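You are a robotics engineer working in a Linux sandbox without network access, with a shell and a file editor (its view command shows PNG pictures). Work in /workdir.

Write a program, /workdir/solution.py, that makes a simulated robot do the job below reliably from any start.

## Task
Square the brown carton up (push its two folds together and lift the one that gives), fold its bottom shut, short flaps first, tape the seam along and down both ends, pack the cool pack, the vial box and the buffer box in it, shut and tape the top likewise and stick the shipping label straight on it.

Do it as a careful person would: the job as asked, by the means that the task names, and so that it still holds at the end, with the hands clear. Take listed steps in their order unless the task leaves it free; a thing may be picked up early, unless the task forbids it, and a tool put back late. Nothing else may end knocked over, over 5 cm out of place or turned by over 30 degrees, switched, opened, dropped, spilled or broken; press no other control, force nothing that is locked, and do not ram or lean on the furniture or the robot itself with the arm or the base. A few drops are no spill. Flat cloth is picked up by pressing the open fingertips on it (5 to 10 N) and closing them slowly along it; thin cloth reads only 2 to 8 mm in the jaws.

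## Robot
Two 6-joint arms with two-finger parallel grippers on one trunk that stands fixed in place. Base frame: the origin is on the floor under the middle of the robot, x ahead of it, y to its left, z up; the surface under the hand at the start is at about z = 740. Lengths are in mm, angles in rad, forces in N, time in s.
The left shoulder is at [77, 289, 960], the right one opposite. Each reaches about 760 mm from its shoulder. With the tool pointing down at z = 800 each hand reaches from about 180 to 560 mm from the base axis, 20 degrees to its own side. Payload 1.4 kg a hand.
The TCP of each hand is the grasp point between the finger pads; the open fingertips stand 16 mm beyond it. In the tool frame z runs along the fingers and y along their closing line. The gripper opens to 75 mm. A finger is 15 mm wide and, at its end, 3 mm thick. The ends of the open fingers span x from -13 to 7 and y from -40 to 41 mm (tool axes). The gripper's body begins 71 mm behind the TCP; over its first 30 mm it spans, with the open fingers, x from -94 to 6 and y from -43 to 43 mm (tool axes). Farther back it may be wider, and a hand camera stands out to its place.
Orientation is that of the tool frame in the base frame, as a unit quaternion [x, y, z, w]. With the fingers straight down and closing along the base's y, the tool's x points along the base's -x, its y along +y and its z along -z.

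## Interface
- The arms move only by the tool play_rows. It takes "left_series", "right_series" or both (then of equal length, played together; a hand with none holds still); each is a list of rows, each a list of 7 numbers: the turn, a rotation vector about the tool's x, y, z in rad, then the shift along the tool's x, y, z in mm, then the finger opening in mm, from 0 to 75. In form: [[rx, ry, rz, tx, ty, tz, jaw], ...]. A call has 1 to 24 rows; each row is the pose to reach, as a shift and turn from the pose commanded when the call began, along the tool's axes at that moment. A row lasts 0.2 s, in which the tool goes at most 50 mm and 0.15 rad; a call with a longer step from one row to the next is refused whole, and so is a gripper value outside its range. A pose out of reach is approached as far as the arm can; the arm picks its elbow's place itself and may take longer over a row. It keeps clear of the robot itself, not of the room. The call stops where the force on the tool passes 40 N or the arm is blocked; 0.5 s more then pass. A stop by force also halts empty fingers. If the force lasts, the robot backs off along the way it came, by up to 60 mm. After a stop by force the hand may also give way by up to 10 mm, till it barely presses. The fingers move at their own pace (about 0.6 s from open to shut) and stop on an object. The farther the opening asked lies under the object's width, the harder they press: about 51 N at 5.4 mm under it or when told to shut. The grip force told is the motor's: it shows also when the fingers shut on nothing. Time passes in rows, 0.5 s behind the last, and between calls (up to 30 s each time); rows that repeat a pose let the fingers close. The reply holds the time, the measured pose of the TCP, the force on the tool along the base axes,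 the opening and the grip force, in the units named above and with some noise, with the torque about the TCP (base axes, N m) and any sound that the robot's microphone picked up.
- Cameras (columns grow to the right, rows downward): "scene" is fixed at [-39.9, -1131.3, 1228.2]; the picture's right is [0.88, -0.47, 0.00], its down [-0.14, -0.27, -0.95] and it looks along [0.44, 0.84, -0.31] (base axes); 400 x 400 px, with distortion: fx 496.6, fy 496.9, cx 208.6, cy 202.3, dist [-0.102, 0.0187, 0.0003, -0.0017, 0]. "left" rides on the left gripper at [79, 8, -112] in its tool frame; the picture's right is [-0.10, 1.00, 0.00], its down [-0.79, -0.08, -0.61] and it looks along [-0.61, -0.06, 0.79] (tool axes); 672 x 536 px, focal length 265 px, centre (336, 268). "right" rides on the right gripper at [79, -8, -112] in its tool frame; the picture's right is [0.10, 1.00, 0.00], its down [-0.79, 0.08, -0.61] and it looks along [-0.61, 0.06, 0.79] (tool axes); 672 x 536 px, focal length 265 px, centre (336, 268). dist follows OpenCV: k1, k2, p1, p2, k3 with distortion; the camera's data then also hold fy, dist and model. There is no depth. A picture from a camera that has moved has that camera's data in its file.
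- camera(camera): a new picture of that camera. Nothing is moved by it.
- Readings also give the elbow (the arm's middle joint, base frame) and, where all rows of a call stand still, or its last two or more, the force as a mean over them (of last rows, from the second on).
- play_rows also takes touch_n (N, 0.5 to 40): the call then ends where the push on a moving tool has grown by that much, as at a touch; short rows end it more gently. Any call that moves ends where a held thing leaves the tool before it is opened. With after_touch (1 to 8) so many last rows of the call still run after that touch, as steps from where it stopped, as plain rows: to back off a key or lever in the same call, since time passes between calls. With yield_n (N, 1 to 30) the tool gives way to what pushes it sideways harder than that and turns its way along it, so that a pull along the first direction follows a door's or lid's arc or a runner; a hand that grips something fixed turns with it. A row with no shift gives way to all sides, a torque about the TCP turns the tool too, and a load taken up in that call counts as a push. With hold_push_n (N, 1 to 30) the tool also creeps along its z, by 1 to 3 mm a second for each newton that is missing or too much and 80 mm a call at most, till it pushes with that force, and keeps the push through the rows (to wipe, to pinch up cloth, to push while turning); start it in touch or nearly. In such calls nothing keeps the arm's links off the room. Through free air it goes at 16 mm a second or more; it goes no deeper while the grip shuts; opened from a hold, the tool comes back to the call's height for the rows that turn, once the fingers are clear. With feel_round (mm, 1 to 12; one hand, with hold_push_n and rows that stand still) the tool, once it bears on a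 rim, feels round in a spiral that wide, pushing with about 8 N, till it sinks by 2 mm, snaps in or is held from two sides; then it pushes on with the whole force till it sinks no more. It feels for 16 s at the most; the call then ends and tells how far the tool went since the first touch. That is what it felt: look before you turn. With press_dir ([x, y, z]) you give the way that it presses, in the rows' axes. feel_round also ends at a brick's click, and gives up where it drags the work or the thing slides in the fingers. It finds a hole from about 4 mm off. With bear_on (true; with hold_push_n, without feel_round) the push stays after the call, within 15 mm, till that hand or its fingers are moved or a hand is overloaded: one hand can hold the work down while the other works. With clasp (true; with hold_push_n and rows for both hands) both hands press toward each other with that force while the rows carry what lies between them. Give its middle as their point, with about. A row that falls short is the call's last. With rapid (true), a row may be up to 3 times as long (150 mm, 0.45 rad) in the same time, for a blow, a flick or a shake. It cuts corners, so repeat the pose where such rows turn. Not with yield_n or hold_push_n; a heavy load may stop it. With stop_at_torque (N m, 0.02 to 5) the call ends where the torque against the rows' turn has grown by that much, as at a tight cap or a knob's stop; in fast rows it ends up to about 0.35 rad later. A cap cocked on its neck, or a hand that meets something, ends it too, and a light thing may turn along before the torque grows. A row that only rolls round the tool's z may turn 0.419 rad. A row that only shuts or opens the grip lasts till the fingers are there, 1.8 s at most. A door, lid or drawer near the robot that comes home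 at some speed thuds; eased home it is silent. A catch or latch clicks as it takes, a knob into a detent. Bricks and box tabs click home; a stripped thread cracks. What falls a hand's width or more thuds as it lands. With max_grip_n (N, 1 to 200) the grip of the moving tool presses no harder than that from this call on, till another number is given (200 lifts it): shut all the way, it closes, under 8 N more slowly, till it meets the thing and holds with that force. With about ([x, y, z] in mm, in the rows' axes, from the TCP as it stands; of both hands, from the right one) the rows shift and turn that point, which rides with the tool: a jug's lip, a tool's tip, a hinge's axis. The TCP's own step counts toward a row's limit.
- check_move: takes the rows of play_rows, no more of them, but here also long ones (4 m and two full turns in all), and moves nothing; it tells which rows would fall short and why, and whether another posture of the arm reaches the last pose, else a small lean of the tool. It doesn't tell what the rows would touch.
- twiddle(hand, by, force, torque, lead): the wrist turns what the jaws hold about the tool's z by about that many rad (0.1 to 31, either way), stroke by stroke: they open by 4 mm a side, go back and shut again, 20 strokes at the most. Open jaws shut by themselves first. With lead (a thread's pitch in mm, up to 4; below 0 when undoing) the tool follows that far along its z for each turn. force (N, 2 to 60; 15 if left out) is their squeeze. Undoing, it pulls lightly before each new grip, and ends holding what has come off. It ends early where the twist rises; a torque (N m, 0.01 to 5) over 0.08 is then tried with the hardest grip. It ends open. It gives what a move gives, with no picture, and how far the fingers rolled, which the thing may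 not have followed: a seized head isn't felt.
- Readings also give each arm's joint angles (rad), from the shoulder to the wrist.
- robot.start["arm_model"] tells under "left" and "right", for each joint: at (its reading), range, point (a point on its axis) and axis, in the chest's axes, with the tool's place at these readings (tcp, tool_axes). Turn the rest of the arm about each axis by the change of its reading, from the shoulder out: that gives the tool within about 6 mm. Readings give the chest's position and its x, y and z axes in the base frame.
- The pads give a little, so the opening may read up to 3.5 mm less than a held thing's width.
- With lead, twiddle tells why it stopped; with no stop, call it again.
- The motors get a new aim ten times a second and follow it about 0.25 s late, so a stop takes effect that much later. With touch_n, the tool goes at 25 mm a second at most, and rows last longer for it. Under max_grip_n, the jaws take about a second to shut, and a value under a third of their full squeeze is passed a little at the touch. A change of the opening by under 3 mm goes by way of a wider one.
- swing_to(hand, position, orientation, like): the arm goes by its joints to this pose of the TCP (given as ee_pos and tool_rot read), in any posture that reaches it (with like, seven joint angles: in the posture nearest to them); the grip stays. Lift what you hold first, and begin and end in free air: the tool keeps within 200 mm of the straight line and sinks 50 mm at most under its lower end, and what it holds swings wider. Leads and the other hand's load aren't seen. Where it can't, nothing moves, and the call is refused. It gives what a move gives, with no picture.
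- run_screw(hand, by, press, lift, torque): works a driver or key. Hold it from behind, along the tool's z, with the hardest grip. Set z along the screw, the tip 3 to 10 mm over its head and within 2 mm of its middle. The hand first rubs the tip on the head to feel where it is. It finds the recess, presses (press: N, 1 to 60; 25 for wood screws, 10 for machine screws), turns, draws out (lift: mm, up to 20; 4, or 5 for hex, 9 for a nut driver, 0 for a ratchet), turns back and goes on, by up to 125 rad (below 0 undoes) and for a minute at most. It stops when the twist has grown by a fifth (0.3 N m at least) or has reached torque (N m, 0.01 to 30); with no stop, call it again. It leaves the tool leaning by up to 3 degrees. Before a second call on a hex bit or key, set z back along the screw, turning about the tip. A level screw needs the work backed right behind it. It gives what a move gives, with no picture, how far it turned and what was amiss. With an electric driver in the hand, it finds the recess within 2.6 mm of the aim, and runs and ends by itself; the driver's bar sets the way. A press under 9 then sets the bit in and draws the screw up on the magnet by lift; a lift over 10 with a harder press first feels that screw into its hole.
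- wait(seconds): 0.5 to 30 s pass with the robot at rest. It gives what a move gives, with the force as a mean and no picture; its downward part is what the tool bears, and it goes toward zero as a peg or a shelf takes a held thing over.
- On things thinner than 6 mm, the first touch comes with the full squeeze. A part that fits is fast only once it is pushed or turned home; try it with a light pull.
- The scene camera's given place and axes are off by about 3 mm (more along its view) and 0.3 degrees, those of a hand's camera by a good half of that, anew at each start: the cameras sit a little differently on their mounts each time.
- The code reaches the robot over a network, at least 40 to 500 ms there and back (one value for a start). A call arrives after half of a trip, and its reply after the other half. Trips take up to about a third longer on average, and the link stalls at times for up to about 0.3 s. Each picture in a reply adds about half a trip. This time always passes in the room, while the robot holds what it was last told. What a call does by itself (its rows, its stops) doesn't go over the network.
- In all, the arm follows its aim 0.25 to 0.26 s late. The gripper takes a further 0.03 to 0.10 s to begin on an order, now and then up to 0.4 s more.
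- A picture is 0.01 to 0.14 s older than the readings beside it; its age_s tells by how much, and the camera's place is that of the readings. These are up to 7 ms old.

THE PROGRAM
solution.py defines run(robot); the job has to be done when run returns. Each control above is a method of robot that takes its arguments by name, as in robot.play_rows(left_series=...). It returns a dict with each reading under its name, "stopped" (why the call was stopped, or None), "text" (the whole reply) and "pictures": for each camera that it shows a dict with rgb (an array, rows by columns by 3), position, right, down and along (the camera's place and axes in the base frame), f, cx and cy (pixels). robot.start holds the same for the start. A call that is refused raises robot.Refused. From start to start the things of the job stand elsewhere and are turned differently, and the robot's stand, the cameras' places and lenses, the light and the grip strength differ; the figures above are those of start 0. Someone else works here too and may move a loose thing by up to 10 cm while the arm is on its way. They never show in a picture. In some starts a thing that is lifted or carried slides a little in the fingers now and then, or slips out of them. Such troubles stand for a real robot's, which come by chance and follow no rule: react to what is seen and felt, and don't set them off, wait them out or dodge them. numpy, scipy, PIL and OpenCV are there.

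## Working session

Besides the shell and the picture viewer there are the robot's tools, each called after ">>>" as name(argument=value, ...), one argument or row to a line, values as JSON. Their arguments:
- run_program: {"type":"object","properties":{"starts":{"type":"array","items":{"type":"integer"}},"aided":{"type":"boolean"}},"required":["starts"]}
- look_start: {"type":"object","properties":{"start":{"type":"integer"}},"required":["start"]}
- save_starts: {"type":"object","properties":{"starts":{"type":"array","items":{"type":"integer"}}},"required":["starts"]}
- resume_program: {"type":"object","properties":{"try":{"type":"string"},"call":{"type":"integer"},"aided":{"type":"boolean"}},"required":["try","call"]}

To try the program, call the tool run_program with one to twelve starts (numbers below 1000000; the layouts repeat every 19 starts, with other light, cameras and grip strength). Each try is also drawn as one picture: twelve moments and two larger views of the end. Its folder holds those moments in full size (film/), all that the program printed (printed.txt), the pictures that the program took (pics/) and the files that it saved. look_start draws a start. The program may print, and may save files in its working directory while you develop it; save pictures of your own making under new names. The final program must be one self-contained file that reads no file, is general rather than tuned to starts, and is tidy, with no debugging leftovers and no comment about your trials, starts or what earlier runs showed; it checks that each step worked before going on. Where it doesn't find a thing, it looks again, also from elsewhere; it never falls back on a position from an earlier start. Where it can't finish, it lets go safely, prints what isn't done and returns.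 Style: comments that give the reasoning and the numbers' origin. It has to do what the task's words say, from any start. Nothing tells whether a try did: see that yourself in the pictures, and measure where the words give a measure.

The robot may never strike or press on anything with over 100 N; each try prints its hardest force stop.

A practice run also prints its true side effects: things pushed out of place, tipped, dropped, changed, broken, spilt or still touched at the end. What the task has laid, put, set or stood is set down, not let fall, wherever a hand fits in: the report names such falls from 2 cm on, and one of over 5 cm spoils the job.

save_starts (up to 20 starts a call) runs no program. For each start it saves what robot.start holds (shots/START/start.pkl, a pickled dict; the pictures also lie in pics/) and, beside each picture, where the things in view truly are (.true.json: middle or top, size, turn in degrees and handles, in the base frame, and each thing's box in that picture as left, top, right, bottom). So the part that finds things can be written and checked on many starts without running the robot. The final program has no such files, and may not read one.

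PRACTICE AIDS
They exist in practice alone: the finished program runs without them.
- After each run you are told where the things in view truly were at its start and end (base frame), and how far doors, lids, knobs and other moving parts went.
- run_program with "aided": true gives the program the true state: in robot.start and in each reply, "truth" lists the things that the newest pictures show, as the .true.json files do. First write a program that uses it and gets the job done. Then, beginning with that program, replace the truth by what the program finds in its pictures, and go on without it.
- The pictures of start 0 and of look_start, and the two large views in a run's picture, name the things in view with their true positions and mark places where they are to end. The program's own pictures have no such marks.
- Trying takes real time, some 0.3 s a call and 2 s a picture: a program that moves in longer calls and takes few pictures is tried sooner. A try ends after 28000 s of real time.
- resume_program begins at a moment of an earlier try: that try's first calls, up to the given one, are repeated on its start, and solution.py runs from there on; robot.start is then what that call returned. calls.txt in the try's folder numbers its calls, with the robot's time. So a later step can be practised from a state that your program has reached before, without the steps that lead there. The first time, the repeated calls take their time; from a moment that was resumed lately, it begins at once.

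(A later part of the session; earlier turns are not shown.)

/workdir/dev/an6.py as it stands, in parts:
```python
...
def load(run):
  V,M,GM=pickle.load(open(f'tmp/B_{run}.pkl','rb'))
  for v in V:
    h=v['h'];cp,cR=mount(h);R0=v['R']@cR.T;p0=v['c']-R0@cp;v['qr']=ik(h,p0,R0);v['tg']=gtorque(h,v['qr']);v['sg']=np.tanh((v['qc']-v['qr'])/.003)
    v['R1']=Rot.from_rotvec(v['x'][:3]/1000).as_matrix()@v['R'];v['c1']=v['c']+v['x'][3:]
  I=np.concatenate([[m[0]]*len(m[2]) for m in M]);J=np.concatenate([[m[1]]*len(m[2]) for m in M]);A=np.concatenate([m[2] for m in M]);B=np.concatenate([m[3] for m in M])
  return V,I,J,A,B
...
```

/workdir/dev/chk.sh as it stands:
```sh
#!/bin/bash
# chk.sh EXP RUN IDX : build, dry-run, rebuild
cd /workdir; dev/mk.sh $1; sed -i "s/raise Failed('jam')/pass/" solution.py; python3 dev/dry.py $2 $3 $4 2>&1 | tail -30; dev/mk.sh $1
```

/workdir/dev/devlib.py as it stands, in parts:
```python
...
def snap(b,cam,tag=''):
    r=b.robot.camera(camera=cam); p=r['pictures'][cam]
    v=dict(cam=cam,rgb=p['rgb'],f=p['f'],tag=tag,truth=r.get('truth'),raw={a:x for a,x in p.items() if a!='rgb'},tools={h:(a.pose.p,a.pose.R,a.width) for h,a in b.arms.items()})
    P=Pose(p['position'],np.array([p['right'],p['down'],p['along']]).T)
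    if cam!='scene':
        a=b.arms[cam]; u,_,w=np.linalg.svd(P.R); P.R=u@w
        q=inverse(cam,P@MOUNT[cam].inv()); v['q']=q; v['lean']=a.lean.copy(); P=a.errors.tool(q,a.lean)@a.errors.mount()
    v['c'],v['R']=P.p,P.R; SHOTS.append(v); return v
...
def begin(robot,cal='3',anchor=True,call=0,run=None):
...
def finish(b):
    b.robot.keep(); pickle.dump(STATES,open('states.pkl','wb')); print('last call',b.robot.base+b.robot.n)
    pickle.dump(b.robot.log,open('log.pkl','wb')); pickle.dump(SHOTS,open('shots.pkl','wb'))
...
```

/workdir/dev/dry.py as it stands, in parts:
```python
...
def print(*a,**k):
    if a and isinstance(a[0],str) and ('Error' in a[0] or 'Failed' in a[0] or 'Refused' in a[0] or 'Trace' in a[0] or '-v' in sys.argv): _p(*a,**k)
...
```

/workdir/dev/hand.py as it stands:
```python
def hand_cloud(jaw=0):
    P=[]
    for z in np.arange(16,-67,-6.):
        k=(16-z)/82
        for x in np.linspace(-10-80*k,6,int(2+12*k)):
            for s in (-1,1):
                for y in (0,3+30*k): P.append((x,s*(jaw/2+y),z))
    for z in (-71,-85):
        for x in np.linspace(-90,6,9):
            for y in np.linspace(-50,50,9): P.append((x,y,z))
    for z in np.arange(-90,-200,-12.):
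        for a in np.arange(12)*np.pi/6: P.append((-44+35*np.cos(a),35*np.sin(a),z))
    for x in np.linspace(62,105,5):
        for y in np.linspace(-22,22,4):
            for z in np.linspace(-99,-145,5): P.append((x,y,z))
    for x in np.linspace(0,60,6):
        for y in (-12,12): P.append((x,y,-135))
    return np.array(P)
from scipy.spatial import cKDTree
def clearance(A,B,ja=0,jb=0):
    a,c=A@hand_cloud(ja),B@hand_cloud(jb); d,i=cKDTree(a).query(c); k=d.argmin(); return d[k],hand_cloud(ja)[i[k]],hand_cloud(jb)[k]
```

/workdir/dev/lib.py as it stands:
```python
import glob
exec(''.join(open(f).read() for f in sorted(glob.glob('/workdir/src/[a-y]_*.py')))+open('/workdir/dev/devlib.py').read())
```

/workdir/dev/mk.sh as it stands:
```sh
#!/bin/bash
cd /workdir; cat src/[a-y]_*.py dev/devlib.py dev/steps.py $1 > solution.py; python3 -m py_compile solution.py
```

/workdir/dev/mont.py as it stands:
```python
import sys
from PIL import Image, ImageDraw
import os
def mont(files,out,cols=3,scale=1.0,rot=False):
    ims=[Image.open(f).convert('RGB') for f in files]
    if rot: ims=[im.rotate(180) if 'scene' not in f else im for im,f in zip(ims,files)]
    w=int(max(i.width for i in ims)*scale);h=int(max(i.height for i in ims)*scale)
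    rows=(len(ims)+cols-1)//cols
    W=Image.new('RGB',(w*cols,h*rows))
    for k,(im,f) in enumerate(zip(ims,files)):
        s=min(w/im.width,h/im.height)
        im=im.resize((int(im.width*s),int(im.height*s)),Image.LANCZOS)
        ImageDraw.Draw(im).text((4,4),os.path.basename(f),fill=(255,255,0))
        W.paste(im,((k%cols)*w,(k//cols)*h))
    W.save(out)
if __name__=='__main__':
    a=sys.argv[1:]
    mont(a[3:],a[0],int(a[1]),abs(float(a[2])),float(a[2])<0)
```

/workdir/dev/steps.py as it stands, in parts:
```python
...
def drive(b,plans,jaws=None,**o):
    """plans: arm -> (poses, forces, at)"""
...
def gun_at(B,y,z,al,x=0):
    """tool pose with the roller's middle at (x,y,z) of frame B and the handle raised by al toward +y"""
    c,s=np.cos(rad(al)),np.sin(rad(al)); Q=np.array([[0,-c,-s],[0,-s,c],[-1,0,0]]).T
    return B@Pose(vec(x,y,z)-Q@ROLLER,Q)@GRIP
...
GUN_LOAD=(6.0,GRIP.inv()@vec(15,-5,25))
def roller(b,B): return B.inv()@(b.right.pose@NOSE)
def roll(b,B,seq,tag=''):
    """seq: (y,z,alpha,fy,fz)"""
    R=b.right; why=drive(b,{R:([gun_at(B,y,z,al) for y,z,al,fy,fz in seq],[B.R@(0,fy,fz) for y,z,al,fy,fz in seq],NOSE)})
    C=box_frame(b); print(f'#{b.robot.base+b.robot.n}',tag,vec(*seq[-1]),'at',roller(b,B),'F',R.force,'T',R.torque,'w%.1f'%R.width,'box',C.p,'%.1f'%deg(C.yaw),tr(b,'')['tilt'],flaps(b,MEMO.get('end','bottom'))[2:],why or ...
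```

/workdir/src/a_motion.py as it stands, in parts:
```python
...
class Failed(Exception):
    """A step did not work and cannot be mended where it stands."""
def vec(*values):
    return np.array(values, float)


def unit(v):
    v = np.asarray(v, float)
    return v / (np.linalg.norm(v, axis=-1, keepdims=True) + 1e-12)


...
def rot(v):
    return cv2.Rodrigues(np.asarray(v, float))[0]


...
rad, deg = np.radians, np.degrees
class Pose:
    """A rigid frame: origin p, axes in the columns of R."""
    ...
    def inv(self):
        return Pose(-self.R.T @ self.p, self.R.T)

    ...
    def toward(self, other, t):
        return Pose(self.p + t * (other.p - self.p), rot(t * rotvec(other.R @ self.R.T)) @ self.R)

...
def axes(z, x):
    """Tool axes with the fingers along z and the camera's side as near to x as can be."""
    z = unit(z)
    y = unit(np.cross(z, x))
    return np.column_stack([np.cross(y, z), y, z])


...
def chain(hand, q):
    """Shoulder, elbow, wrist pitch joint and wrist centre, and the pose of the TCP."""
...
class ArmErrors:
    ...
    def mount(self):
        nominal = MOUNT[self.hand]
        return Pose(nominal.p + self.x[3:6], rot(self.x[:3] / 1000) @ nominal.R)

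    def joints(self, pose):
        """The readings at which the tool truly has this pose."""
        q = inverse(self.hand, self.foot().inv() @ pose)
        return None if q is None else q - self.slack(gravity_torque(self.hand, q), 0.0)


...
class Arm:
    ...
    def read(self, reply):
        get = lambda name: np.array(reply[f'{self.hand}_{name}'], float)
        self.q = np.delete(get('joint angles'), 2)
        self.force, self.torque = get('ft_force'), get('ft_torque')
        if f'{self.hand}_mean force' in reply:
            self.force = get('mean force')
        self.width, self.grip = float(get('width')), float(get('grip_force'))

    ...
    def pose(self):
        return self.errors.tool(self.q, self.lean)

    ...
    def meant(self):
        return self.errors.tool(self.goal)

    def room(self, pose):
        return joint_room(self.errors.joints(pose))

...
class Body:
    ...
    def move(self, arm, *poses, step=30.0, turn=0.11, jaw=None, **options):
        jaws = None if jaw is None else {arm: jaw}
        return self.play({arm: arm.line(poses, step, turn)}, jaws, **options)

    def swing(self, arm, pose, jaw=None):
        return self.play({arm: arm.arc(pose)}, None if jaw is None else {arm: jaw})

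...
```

>>> resume_program(
  try="047_start7",
  call=164,
  aided=true,
)

```text
start 7: the program ran to its end; ended at 336 s after 21 calls; force stops 0; side effects: sh gun is still touched; picture: runs/049_start7/film.png
truly, at the start (base frame, mm): brown carton middle [415.0, 75.0, 742.0], turned -90.0 degrees; cool pack middle [554.0, 380.0, 752.0], turned 157.0 degrees; brown carton inside top [370.0, 75.0, 818.0], turned -90.0 degrees; vial box middle [370.0, 260.0, 760.0], turned -2.0 degrees; buffer box middle [502.0, 255.0, 758.0], turned -47.0 degrees; shipping label middle [600.0, -225.0, 815.0], turned -90.0 degrees; brown carton back bottom flap middle [326.0, -75.0, 751.0], turned to 0.0 degrees (shut 90.0, open 0.0); brown carton left bottom flap middle [330.0, 110.0, 748.0], turned to 0.0 degrees (shut 90.0, open 0.0); brown carton back wall middle [415.0, -75.0, 751.0], turned to 178.0 degrees (shut 90.0, open 0.0); brown carton front bottom flap middle [326.0, 75.0, 742.0], turned to 0.0 degrees (shut 90.0, open 0.0); brown carton left wall middle [415.0, 110.0, 748.0], turned to 2.0 degrees (shut 90.0, open 0.0); brown carton back top flap middle [504.0, -75.0, 751.0], turned to 0.0 degrees (shut 90.0, open 0.0); brown carton left top flap middle [500.0, 110.0, 748.0], turned to 0.0 degrees (shut 90.0, open 0.0); brown carton front top flap middle [504.0, 75.0, 742.0], turned to 0.0 degrees (shut 90.0, open 0.0); red tape gun middle [439.0, -351.0, 769.0], turned 10.0 degrees; label feeder middle [626.0, -225.0, 777.0], turned -90.0 degrees
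truly, at the end (base frame, mm): brown carton middle [313.0, -13.0, 866.0], turned -89.0 degrees; cool pack middle [554.0, 380.0, 752.0], turned 157.0 degrees; brown carton inside top [389.0, -11.0, 911.0], turned -89.0 degrees; vial box middle [300.0, 448.0, 760.0], turned 0.0 degrees; buffer box middle [429.0, 452.0, 758.0], turned 1.0 degrees; shipping label middle [600.0, -225.0, 815.0], turned -90.0 degrees; red tape gun middle [381.0, 131.0, 1012.0], turned -77.0 degrees; brown carton left bottom flap middle [388.0, 61.0, 912.0], turned to 92.1 degrees (shut 90.0, open 0.0); brown carton left wall middle [388.0, 100.0, 866.0], turned to 89.3 degrees (shut 90.0, open 0.0); brown carton front bottom flap middle [351.0, -12.0, 917.0], turned to 90.4 degrees (shut 90.0, open 0.0); brown carton back bottom flap middle [428.0, -12.0, 917.0], turned to 90.2 degrees (shut 90.0, open 0.0); brown carton back wall middle [466.0, -12.0, 866.0], turned to 90.7 degrees (shut 90.0, open 0.0); brown carton left top flap middle [388.0, 100.0, 782.0], turned to 0.0 degrees (shut 90.0, open 0.0); brown carton front top flap middle [312.0, -13.0, 778.0], turned to -0.7 degrees (shut 90.0, open 0.0); brown carton back top flap middle [466.0, -12.0, 778.0], turned to 1.2 degrees (shut 90.0, open 0.0); leaflet middle [759.0, 70.0, 873.0], turned -90.0 degrees
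truly, parts that move: brown carton back bottom flap turns from 90 (shut) to 0 (open) degrees: 0 at the start, 0 to 90.4 on the way, 90.2 at the end; brown carton left bottom flap turns from 90 (shut) to 0 (open) degrees: 0 at the start, 0 to 92.8 on the way, 92.1 at the end; brown carton back wall turns from 90 (shut) to 0 (open) degrees: 178 at the start, 90.7 to 178 on the way, 90.7 at the end; brown carton front bottom flap turns from 90 (shut) to 0 (open) degrees: 0 at the start, 0 to 90.5 on the way, 90.4 at the end; brown carton left wall turns from 90 (shut) to 0 (open) degrees: 2 at the start, 2 to 89.3 on the way, 89.3 at the end; brown carton back top flap turns from 90 (shut) to 0 (open) degrees: 0 at the start, 0 to 1.2 on the way, 1.2 at the end; brown carton left top flap turns from 90 (shut) to 0 (open) degrees: 0 at the start, 0 to 0 on the way, 0 at the end; brown carton front top flap turns from 90 (shut) to 0 (open) degrees: 0 at the start, -1.3 to 0 on the way, -0.7 at the end
#167  [40.  11.5 80.   1.  -8. ] at [ 1.4 45.2  9.3] F [-1.1 -5.8  0.6] T [0.2 0.  0.1] w22.0 box [389.  -1. 913.] 0.0 90 [90.5, 90.3]  heard:rip, rip
#168  [96.  11.5 65.   1.  -7. ] at [-0.4 99.   9.2] F [-2.6 -7.9  0.2] T [-0.   0.1  0.1] w22.0 box [389.  -1. 913.] 0.0 90 [90.5, 90.3]  heard:rip, rip
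#170  [135.  12.  65.   1.   0.] at [ -1.  147.6  15.1] F [ -2.8 -11.6  -7.7] T [ 0.2 -0.1  0.1] w22.0 box [389.  -1. 913.] 0.0 90 [90.5, 90.3] 
#171  [150. -10.  65.   0.   0.] at [  0.7 152.3  -8.8] F [-1.7 -7.5 -5.8] T [0.2 0.  0. ] w22.0 box [389.  -1. 913.] 0.0 90 [90.5, 90.3] 
#172  [150. -30.  65.   0.   0.] at [  0.6 154.4 -27.6] F [ 1.7  6.5 -1.3] T [0.1 0.1 0.1] w22.0 box [389.  -1. 913.] 0.0 90 [90.5, 90.3] 
#173  [148. -45.  65.   0.   0.] at [ -0.3 151.6 -43.8] F [ 0.3  2.  -0.4] T [0.1 0.  0. ] w22.0 box [389.  -1. 913.] 0.0 90 [90.5, 90.3] 
#174  [142. -55.  65.   0.   0.] at [ -1.4 142.5 -60.8] F [ 2.2  7.1 -4.2] T [ 0.1  0.1 -0. ] w22.0 box [389.  -1. 913.] 0.0 90 [90.5, 90.3] 
#177  [142. -55.  70.   0.   0.] at [ -1.9 145.8 -55.7] F [ 1.8  6.8 -2.8] T [0.1 0.  0. ] w22.0 box [389.  -1. 913.] 0.0 90 [90.5, 90.3] 
#178  [142. -55.  75.   0.   0.] at [ -1.3 149.4 -54.8] F [ 2.4  7.  -3.1] T [ 0.1  0.1 -0. ] w22.0 box [388.5  -3.5 913. ] 0.3 90 [90.5, 90.3] 
#179  [142. -55.  80.   0.   0.] at [ -0.7 150.2 -52. ] F [ 2.1  4.8 -3.2] T [ 0.2 -0.1  0. ] w22.0 box [388.5  -6.  913. ] 0.3 90 [90.5, 90.3] 
#180  [142. -55.  85.   0.   0.] at [ -1.1 154.9 -46.8] F [ 1.7  7.4 -3.2] T [ 0.1  0.1 -0.1] w22.0 box [388.5  -6.5 913. ] 0.3 90 [90.4, 90.3] 
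#183  [170. -55.  85.   0.   0.] at [  0.6 172.1 -52.1] F [-2.7 -9.5 -4. ] T [ 0.2 -0.1  0.1] w22.0 box [388.5  -6.5 913. ] 0.3 90 [90.4, 90.2] 
last call 185
```

```bash
cd /workdir; python3 dev/mont.py tmp/m.png 3 -0.9 $(ls runs/049_start7/pics/*.png | tail -6)
```

```text
(no output)
```

View /workdir/tmp/m.png

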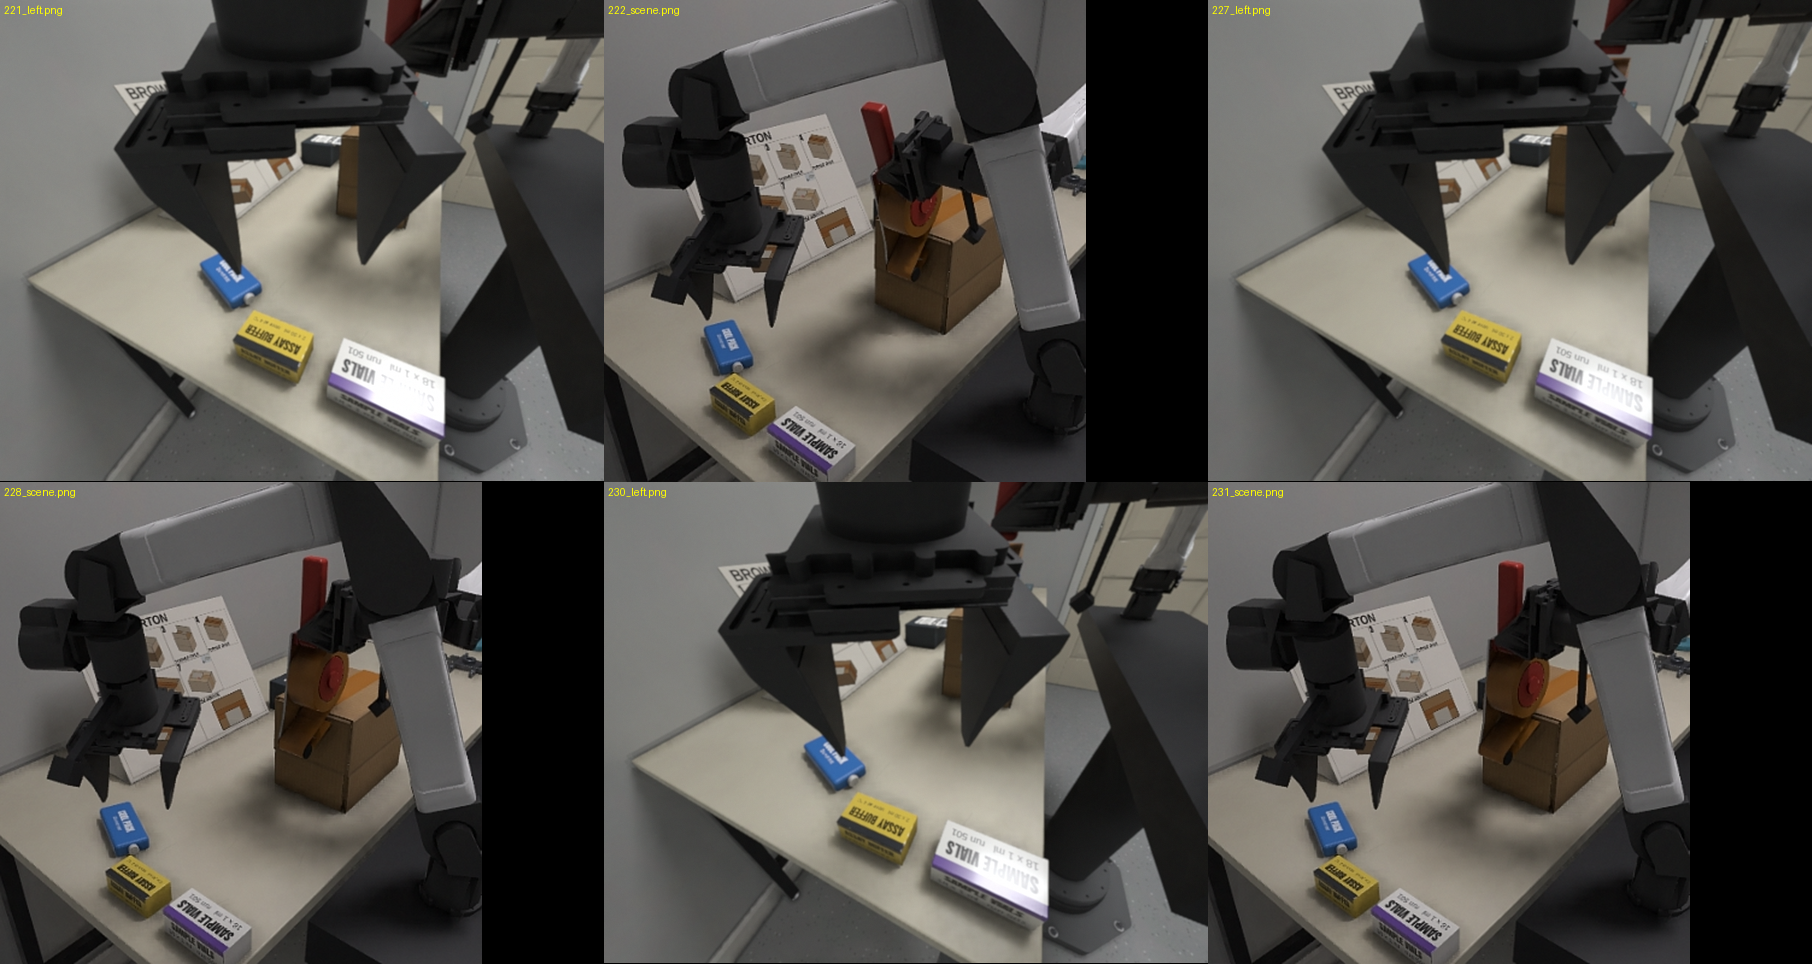

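```bash
cd /workdir; cat >> dev/steps.py <<'E'
def view_pose(a,eye,target,row=150,rolls=None):
    M=a.errors.mount(); ray=M.R@unit((0,row-267.5,264.8)); d=unit(vec(*target)-eye); best=None
    for r in rad(np.arange(-180,180,10) if rolls is None else vec(*rolls)):
        Q=rot(d*r)@axes(d,-Z+1e-3*-X)@axes(ray,X).T; P=Pose(vec(*eye)-Q@M.p,Q); s=min(a.room(P),.4)-.1*abs(r)
        if best is None or s>best[0]: best=(s,P)
    return best[1]
E
cat > dev/e22.py <<'E'
def run(robot):
    b=begin(robot,'7',call=173,run='049_start7');L,R=b.left,b.right
    try:
        B=Pose(*MEMO['B'])+(-4,0,0); R.load=GUN_LOAD
        def to(y,z,al,n=3,f=0):
            p=B.inv()@(R.meant@NOSE); roll(b,B,[(a,c,d,-f,0) for a,c,d in np.linspace((*p[1:],MEMO.get('al',65)),(y,z,al),n+1)[1:]]); MEMO['al']=al
        P=view_pose(L,vec(230,330,900),(385,135,900)); print(P.p,P.R[:,2],L.room(P)); b.swing(L,P); snap(b,'left')
        to(165,-25,75); snap(b,'left'); to(165,-25,90); to(165,-15,105); snap(b,'left'); to(160,-5,120); snap(b,'left'); to(158,5,135); snap(b,'left')
        to(200,20,135); snap(b,'left'); snap(b,'scene')
    except Exception as e: print(repr(e))
    finish(b)
E
dev/chk.sh dev/e22.py 049_start7 9 -v; python3 dev/dry.py 049_start7 9 -v | head -3
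```

```text
#176  [165. -25.  75.   0.   0.] at [  1.6 170.8 -12.2] F [ 0.3  2.  -0.4] T [0.1 0.  0. ] w0.0 box [389.  -1. 913.] 0.0 90 [90.5, 90.3]  heard:rip, rip
#178  [165. -25.  90.   0.   0.] at [  3.7 179.4  -4.9] F [ 0.3  2.  -0.4] T [0.1 0.  0. ] w0.0 box [389.  -1. 913.] 0.0 90 [90.5, 90.3]  heard:rip, rip
#179  [165. -15. 105.   0.   0.] at [  4.4 182.5  13.4] F [ 0.3  2.  -0.4] T [0.1 0.  0. ] w0.0 box [389.  -1. 913.] 0.0 90 [90.5, 90.3]  heard:rip, rip
#181  [160.  -5. 120.   0.   0.] at [  4.6 177.5  33.3] F [ 0.3  2.  -0.4] T [0.1 0.  0. ] w0.0 box [389.  -1. 913.] 0.0 90 [90.5, 90.3]  heard:rip, rip
#183  [158.   5. 135.   0.   0.] at [  3.4 171.9  52.6] F [ 0.3  2.  -0.4] T [0.1 0.  0. ] w0.0 box [389.  -1. 913.] 0.0 90 [90.5, 90.3]  heard:rip, rip
#185  [200.  20. 135.   0.   0.] at [  5.6 217.1  63.3] F [ 0.3  2.  -0.4] T [0.1 0.  0. ] w0.0 box [389.  -1. 913.] 0.0 90 [90.5, 90.3]  heard:rip, rip
last call 187
dry ok, t=12
#176  [165. -25.  75.   0.   0.] at [  1.6 170.8 -12.2] F [ 0.3  2.  -0.4] T [0.1 0.  0. ] w0.0 box [389.  -1. 913.] 0.0 90 [90.5, 90.3]  heard:rip, rip
#178  [165. -25.  90.   0.   0.] at [  3.7 179.4  -4.9] F [ 0.3  2.  -0.4] T [0.1 0.  0. ] w0.0 box [389.  -1. 913.] 0.0 90 [90.5, 90.3]  heard:rip, rip
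#179  [165. -15. 105.   0.   0.] at [  4.4 182.5  13.4] F [ 0.3  2.  -0.4] T [0.1 0.  0. ] w0.0 box [389.  -1. 913.] 0.0 90 [90.5, 90.3]  heard:rip, rip
```

```bash
cd /workdir; cat > tmp/t.py <<'E'
exec(open('/workdir/dev/lib.py').read()); exec(open('/workdir/dev/hand.py').read()); exec(open('/workdir/dev/steps.py').read())
log=pickle.load(open('runs/049_start7/log.pkl','rb'))
L=Arm('left',log[0]); B=Pose((385,-1,920))
for eye in ((230,330,900),(250,380,880),(260,400,860),(300,420,860),(540,330,900),(560,250,900)):
    P=view_pose(L,vec(*eye),(385,135,900)); q=L.errors.joints(P)
    print(eye,P.p,P.R[:,2],P.R[:,0],'%.2f'%L.room(P),[round(clearance(P,gun_at(B,y,z,al),75,22)[0]) for y,z,al in((148,-45,65),(165,-25,90))], None if q is None else np.array(chain('left',q)[0])[1:].round())
E
python3 tmp/t.py
```

```text
(230, 330, 900) [319.7 237.4 948.8] [ 0.6 -0.8 -0.2] [-0.4 -0.  -0.9] 0.30 [9, 51] [[  -7.  274. 1207.]
 [ 196.  352. 1079.]
 [ 245.  371. 1027.]]
(250, 380, 880) [305.8 268.8 939.2] [ 0.5 -0.9 -0.2] [-0.1  0.1 -1. ] 0.14 [53, 85] [[  59.  300. 1223.]
 [ 238.  411. 1083.]
 [ 227.  404. 1010.]]
(260, 400, 860) [271.5 268.1 898. ] [ 0.6 -0.8  0. ] [ 0.7  0.5 -0.5] 0.02 [88, 116] [[ 211.  446. 1143.]
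 [ 190.  426.  893.]
 [ 139.  377.  915.]]
(300, 420, 860) [291.6 287.8 897.8] [ 0.5 -0.9  0. ] [ 0.8  0.4 -0.5] -0.08 [93, 135] [[ 201.  439. 1155.]
 [ 230.  467.  906.]
 [ 177.  415.  915.]]
(540, 330, 900) [424.3 258.1 920.9] [-0.4 -0.9 -0.1] [ 0.8 -0.3 -0.5] -0.82 [87, 145] [[ 309.  376. 1069.]
 [ 531.  443.  969.]
 [ 461.  422.  959.]]
(560, 250, 900) [450.1 183.6 950.2] [-0.8 -0.6 -0.2] [ 0.2  0.1 -1. ] -1.00 [55, 103] None
```

```bash
cd /workdir; sed -i "s/vec(230,330,900)/vec(255,385,890)/" dev/e22.py; dev/chk.sh dev/e22.py 049_start7 9
```

```text
dry ok, t=11
```

>>> resume_program(
  try="049_start7",
  call=173,
  aided=true,
)

```text
start 7: the program ran to its end; ended at 340 s after 14 calls; force stops 0; side effects: sh gun is still touched; picture: runs/050_start7/film.png
truly, at the start (base frame, mm): brown carton middle [415.0, 75.0, 742.0], turned -90.0 degrees; cool pack middle [554.0, 380.0, 752.0], turned 157.0 degrees; brown carton inside top [370.0, 75.0, 818.0], turned -90.0 degrees; vial box middle [370.0, 260.0, 760.0], turned -2.0 degrees; buffer box middle [502.0, 255.0, 758.0], turned -47.0 degrees; shipping label middle [600.0, -225.0, 815.0], turned -90.0 degrees; brown carton back bottom flap middle [326.0, -75.0, 751.0], turned to 0.0 degrees (shut 90.0, open 0.0); brown carton left bottom flap middle [330.0, 110.0, 748.0], turned to 0.0 degrees (shut 90.0, open 0.0); brown carton back wall middle [415.0, -75.0, 751.0], turned to 178.0 degrees (shut 90.0, open 0.0); brown carton front bottom flap middle [326.0, 75.0, 742.0], turned to 0.0 degrees (shut 90.0, open 0.0); brown carton left wall middle [415.0, 110.0, 748.0], turned to 2.0 degrees (shut 90.0, open 0.0); brown carton back top flap middle [504.0, -75.0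, 751.0], turned to 0.0 degrees (shut 90.0, open 0.0); brown carton left top flap middle [500.0, 110.0, 748.0], turned to 0.0 degrees (shut 90.0, open 0.0); brown carton front top flap middle [504.0, 75.0, 742.0], turned to 0.0 degrees (shut 90.0, open 0.0); red tape gun middle [439.0, -351.0, 769.0], turned 10.0 degrees; label feeder middle [626.0, -225.0, 777.0], turned -90.0 degrees
truly, at the end (base frame, mm): brown carton middle [312.0, 0.0, 866.0], turned -90.0 degrees; cool pack middle [554.0, 380.0, 752.0], turned 157.0 degrees; brown carton inside top [388.0, 0.0, 911.0], turned -90.0 degrees; vial box middle [300.0, 448.0, 760.0], turned 0.0 degrees; buffer box middle [429.0, 452.0, 758.0], turned 1.0 degrees; red tape gun middle [381.0, 62.0, 1005.0], turned 89.0 degrees; brown carton left bottom flap middle [388.0, 73.0, 912.0], turned to 92.2 degrees (shut 90.0, open 0.0); brown carton front bottom flap middle [350.0, 0.0, 917.0], turned to 90.4 degrees (shut 90.0, open 0.0); brown carton back bottom flap middle [427.0, -2.0, 917.0], turned to 90.2 degrees (shut 90.0, open 0.0); brown carton left wall middle [389.0, 111.0, 866.0], turned to 89.3 degrees (shut 90.0, open 0.0); brown carton back wall middle [465.0, -2.0, 866.0], turned to 90.7 degrees (shut 90.0, open 0.0); brown carton left top flap middle [389.0, 111.0, 782.0], turned to 0.0 degrees (shut 90.0, open 0.0); brown carton front top flap middle [311.0, 0.0, 778.0], turned to -0.7 degrees (shut 90.0, open 0.0); brown carton back top flap middle [465.0, -2.0, 778.0], turned to 1.2 degrees (shut 90.0, open 0.0); brown carton right top flap middle [388.0, -113.0, 782.0], turned to -0.0 degrees (shut 90.0, open 0.0); leaflet middle [759.0, 70.0, 873.0], turned -90.0 degrees
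truly, parts that move: brown carton back bottom flap turns from 90 (shut) to 0 (open) degrees: 0 at the start, 0 to 90.4 on the way, 90.2 at the end; brown carton left bottom flap turns from 90 (shut) to 0 (open) degrees: 0 at the start, 0 to 92.8 on the way, 92.2 at the end; brown carton back wall turns from 90 (shut) to 0 (open) degrees: 178 at the start, 90.7 to 178 on the way, 90.7 at the end; brown carton front bottom flap turns from 90 (shut) to 0 (open) degrees: 0 at the start, 0 to 90.5 on the way, 90.4 at the end; brown carton left wall turns from 90 (shut) to 0 (open) degrees: 2 at the start, 2 to 89.3 on the way, 89.3 at the end; brown carton back top flap turns from 90 (shut) to 0 (open) degrees: 0 at the start, 0 to 1.2 on the way, 1.2 at the end; brown carton left top flap turns from 90 (shut) to 0 (open) degrees: 0 at the start, 0 to 0 on the way, 0 at the end; brown carton front top flap turns from 90 (shut) to 0 (open) degrees: 0 at the start, -1.3 to 0 on the way, -0.7 at the end
[309.3 270.5 947. ] [ 0.5 -0.9 -0.2] 0.1947184443627096
#176  [165. -25.  75.   0.   0.] at [ -1.7 168.5 -24.9] F [ 1.3  8.1 -3.2] T [ 0.2 -0.   0. ] w22.0 box [389.  -1. 913.] 0.0 90 [90.5, 90.3] 
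#178  [165. -25.  90.   0.   0.] at [ -1.7 166.6 -26.4] F [ 3.1  7.5 -3.8] T [ 0.1 -0.  -0.1] w22.0 box [389.  -1. 913.] 0.0 90 [90.5, 90.3] 
#179  [165. -15. 105.   0.   0.] at [ -1.6 164.8 -18.4] F [ 2.4  7.  -3.9] T [-0.1  0.  -0. ] w22.0 box [389.  -1. 913.] 0.0 90 [90.5, 90.3] 
#181  [160.  -5. 120.   0.   0.] at [  0.7 160.8  -2.9] F [ 2.7  7.2 -4. ] T [-0.2  0.  -0. ] w22.0 box [389.  -1. 913.] 0.0 90 [90.5, 90.3] 
#183  [158.   5. 135.   0.   0.] at [  2.8 164.   31.5] F [1.  2.1 0.4] T [-0.3  0.1  0. ] w22.0 box [389.  -1. 913.] 0.0 90 [90.5, 90.3] 
#185  [200.  20. 135.   0.   0.] at [  0.8 199.9  26.9] F [-1.7 -5.2 -4. ] T [-0.  -0.1  0.1] w22.0 box [389.  -1. 913.] 0.0 90 [90.4, 90.2]  heard:snap
last call 187
```

```bash
cd /workdir; cat > dev/crop.py <<'E'
"""crop.py OUT COLS SCALE x0 y0 x1 y1 files : rotated hand pictures, cropped"""
import sys,os
from PIL import Image, ImageDraw
out,cols,s=sys.argv[1],int(sys.argv[2]),float(sys.argv[3]); box=tuple(map(int,sys.argv[4:8])); fs=sys.argv[8:]
w,h=int((box[2]-box[0])*s),int((box[3]-box[1])*s); W=Image.new('RGB',(w*cols,h*-(-len(fs)//cols)))
for k,f in enumerate(fs):
    im=Image.open(f).convert('RGB'); im=im if 'scene' in f else im.rotate(180); im=im.crop(box).resize((w,h),Image.LANCZOS).point(lambda v:int(255*(v/255)**.8))
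    ImageDraw.Draw(im).text((4,4),os.path.basename(f),fill=(255,255,0)); W.paste(im,(k%cols*w,k//cols*h))
W.save(out)
E
python3 dev/crop.py tmp/m.png 3 2.4 220 260 440 460 runs/050_start7/pics/*left.png
```

```text
(no output)
```

View /workdir/tmp/m.png

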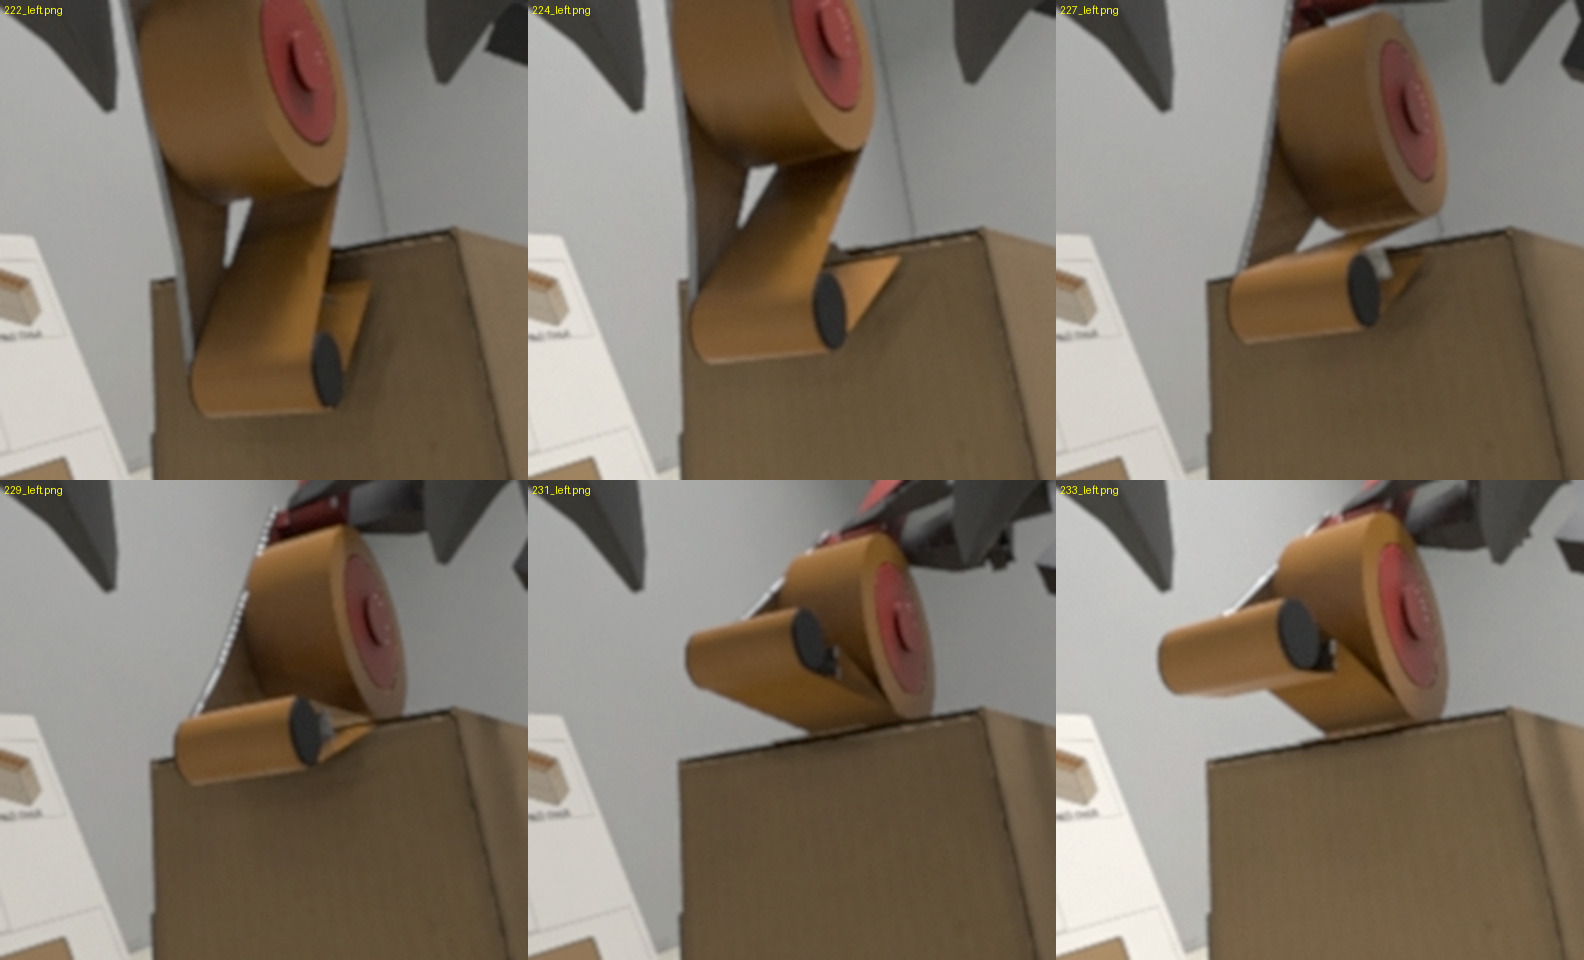

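```bash
cd /workdir; cat >> dev/steps.py <<'E'
def look(b,a,eye,target,row=150,jaw=75):
    P=view_pose(a,vec(*eye),target,row); b.swing(a,P,jaw=jaw); return snap(b,a.hand)
E
cat > dev/e23.py <<'E'
def run(robot):
    b=begin(robot,'7',call=187,run='050_start7');L,R=b.left,b.right
    try:
        B=Pose(*MEMO['B'])+(-4,0,0); R.load=GUN_LOAD
        roll(b,B,[(y,z,al,0,0) for y,z,al in np.linspace((200,20,135),(200,110,100),6)]); snap(b,'left')
        b.move(R,gun_at(B,-300,110,100)); snap(b,'left')
        look(b,L,(300,270,1040),(385,120,920)); look(b,L,(290,130,1100),(385,60,920)); look(b,L,(290,0,1080),(385,-110,920))
    except Exception as e: print(repr(e))
    finish(b)
E
dev/chk.sh dev/e23.py 050_start7 14
```

```text
dry ok, t=15
```

>>> resume_program(
  try="050_start7",
  call=187,
  aided=true,
)

```text
start 7: the program ran to its end; ended at 357 s after 10 calls; force stops 0; side effects: sh gun is still touched; picture: runs/051_start7/film.png
truly, at the start (base frame, mm): brown carton middle [415.0, 75.0, 742.0], turned -90.0 degrees; cool pack middle [554.0, 380.0, 752.0], turned 157.0 degrees; brown carton inside top [370.0, 75.0, 818.0], turned -90.0 degrees; vial box middle [370.0, 260.0, 760.0], turned -2.0 degrees; buffer box middle [502.0, 255.0, 758.0], turned -47.0 degrees; shipping label middle [600.0, -225.0, 815.0], turned -90.0 degrees; brown carton back bottom flap middle [326.0, -75.0, 751.0], turned to 0.0 degrees (shut 90.0, open 0.0); brown carton left bottom flap middle [330.0, 110.0, 748.0], turned to 0.0 degrees (shut 90.0, open 0.0); brown carton back wall middle [415.0, -75.0, 751.0], turned to 178.0 degrees (shut 90.0, open 0.0); brown carton front bottom flap middle [326.0, 75.0, 742.0], turned to 0.0 degrees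 (shut 90.0, open 0.0); brown carton left wall middle [415.0, 110.0, 748.0], turned to 2.0 degrees (shut 90.0, open 0.0); brown carton back top flap middle [504.0, -75.0, 751.0], turned to 0.0 degrees (shut 90.0, open 0.0); brown carton left top flap middle [500.0, 110.0, 748.0], turned to 0.0 degrees (shut 90.0, open 0.0); brown carton front top flap middle [504.0, 75.0, 742.0], turned to 0.0 degrees (shut 90.0, open 0.0); red tape gun middle [439.0, -351.0, 769.0], turned 10.0 degrees; label feeder middle [626.0, -225.0, 777.0], turned -90.0 degrees
truly, at the end (base frame, mm): brown carton middle [312.0, 0.0, 866.0], turned -90.0 degrees; cool pack middle [554.0, 380.0, 752.0], turned 157.0 degrees; brown carton inside top [388.0, 0.0, 911.0], turned -90.0 degrees; vial box middle [300.0, 448.0, 760.0], turned 0.0 degrees; buffer box middle [429.0, 452.0, 758.0], turned 1.0 degrees; shipping label middle [600.0, -225.0, 815.0], turned -90.0 degrees; red tape gun middle [377.0, -375.0, 1141.0], turned 96.0 degrees; brown carton right bottom flap middle [389.0, -74.0, 912.0], turned to 91.7 degrees (shut 90.0, open 0.0); brown carton back bottom flap middle [427.0, -2.0, 917.0], turned to 90.2 degrees (shut 90.0, open 0.0); brown carton front bottom flap middle [350.0, 0.0, 917.0], turned to 90.4 degrees (shut 90.0, open 0.0); brown carton right wall middle [389.0, -113.0, 866.0], turned to 89.3 degrees (shut 90.0, open 0.0); brown carton left bottom flap middle [388.0, 73.0, 912.0], turned to 92.3 degrees (shut 90.0, open 0.0); brown carton back wall middle [465.0, -2.0, 866.0], turned to 90.7 degrees (shut 90.0, open 0.0); brown carton left wall middle [389.0, 111.0, 866.0], turned to 89.3 degrees (shut 90.0, open 0.0); brown carton front top flap middle [311.0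, 0.0, 778.0], turned to -0.7 degrees (shut 90.0, open 0.0); brown carton left top flap middle [389.0, 111.0, 782.0], turned to 0.0 degrees (shut 90.0, open 0.0)
truly, parts that move: brown carton back bottom flap turns from 90 (shut) to 0 (open) degrees: 0 at the start, 0 to 90.3 on the way, 90.2 at the end; brown carton left bottom flap turns from 90 (shut) to 0 (open) degrees: 0 at the start, 0 to 92.8 on the way, 92.3 at the end; brown carton back wall turns from 90 (shut) to 0 (open) degrees: 178 at the start, 90.7 to 178 on the way, 90.7 at the end; brown carton front bottom flap turns from 90 (shut) to 0 (open) degrees: 0 at the start, 0 to 90.5 on the way, 90.4 at the end; brown carton left wall turns from 90 (shut) to 0 (open) degrees: 2 at the start, 2 to 89.3 on the way, 89.3 at the end; brown carton back top flap turns from 90 (shut) to 0 (open) degrees: 0 at the start, 0 to 1.2 on the way, 1.2 at the end; brown carton left top flap turns from 90 (shut) to 0 (open) degrees: 0 at the start, 0 to 0 on the way, 0 at the end; brown carton front top flap turns from 90 (shut) to 0 (open) degrees: 0 at the start, -0.7 to 0 on the way, -0.7 at the end
#188  [200. 110. 100.   0.   0.] at [ -0.3 199.8 115.7] F [-1.7 -8.5 -8.4] T [ 0.2 -0.   0.1] w22.0 box [389.  -1. 913.] 0.0 90 [90.4, 90.2] 
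last call 197
```

```bash
cd /workdir; python3 dev/crop.py tmp/m.png 3 1.5 150 220 520 536 runs/051_start7/pics/*left.png
```

```text
(no output)
```

View /workdir/tmp/m.png

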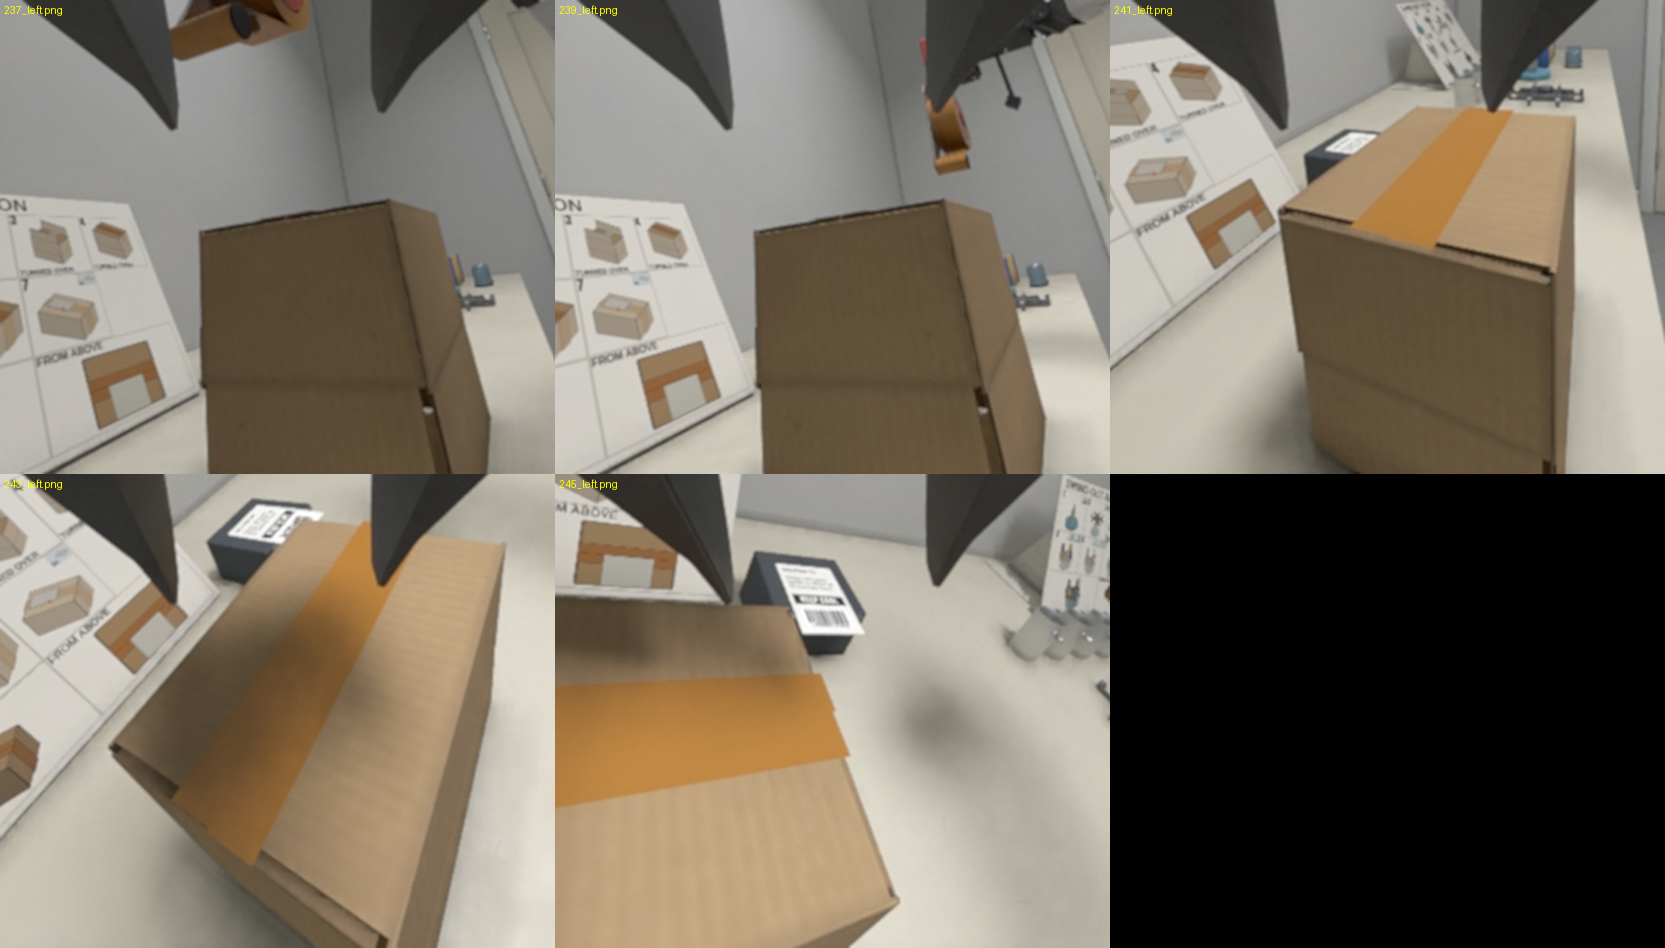

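```bash
cd /workdir; cat >> dev/steps.py <<'E'
def rollq(b,B,seq):
    R=b.right; why=drive(b,{R:([gun_at(B,y,z,al) for y,z,al,fy,fz in seq],[B.R@(0,fy,fz) for y,z,al,fy,fz in seq],NOSE)})
    if why: raise Failed(why)
    return str(b.reply.get('heard',''))
def alpha(b,B):
    x=(B.inv()@b.right.pose@GRIP.inv()).R[:,0]; return deg(np.arctan2(-x[2],-x[1]))%360
E
cat > dev/e24.py <<'E'
def run(robot):
    b=begin(robot,'7',call=197,run='051_start7');L,R=b.left,b.right
    try:
        B0=Pose(*MEMO['B'])+(-4,0,0); R.load=GUN_LOAD
        look(b,L,(300,270,1080),(385,60,920)); look(b,L,(270,400,1080),(385,0,920))
        for lane,al in ((-48,12),(48,35),(0,60)):
            B=B0+(lane,0,0); y=-92
            drive(b,{R:([R.meant.toward(gun_at(B,y,60,al),t) for t in np.linspace(.05,1,20)],(0,0,0),NOSE)})
            rollq(b,B,[(y,z,al,0,0) for z in (40,25,18,14,12)]); on=False
            for f in (2,4,7):
                h=rollq(b,B,[(y,11,al,0,-f)]*2+[(v,11,al,0,-f) for v in np.linspace(y+4,y+22,5)]); y+=22; print('al',al,'f',f,h,roller(b,B),R.force)
            h=rollq(b,B,[(y,11,a,0,-4) for a in np.linspace(al,100,14)]); print('turned',h)
            for a in (108,116,122,128,134):
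                h=rollq(b,B,[(y,11,a,0,-4)]*3); g=rollq(b,B,[(v,11,a,0,-4) for v in np.linspace(y+4,y+20,5)]); y+=20; print(' cut',a,'%.0f'%alpha(b,B),h,'|',g,roller(b,B))
                if 'snap' in h+g: break
            print(' lift',rollq(b,B,[(y,11,a,0,0)]+[(y+z/2,z,a,0,0) for z in (15,20,30,45,60)]))
        drive(b,{R:([R.meant.toward(gun_at(B,-300,110,100),t) for t in np.linspace(.05,1,20)],(0,0,0),NOSE)})
        look(b,L,(290,130,1150),(385,0,920))
    except Exception as e: print(repr(e))
    finish(b)
E
dev/chk.sh dev/e24.py 051_start7 10
```

```text
AssertionError(('left', array([ 279.5,  265.1, 1082.1])))
dry ok, t=3
```

```bash
cd /workdir; sed -i "s/look(b,L,(300,270,1080),(385,60,920)); look(b,L,(270,400,1080),(385,0,920))/b.swing(L,Pose((350,250,1030),DOWN)); b.swing(L,Pose((330,500,980),DOWN))/" dev/e24.py; dev/chk.sh dev/e24.py 051_start7 10
```

```text
dry ok, t=119
```

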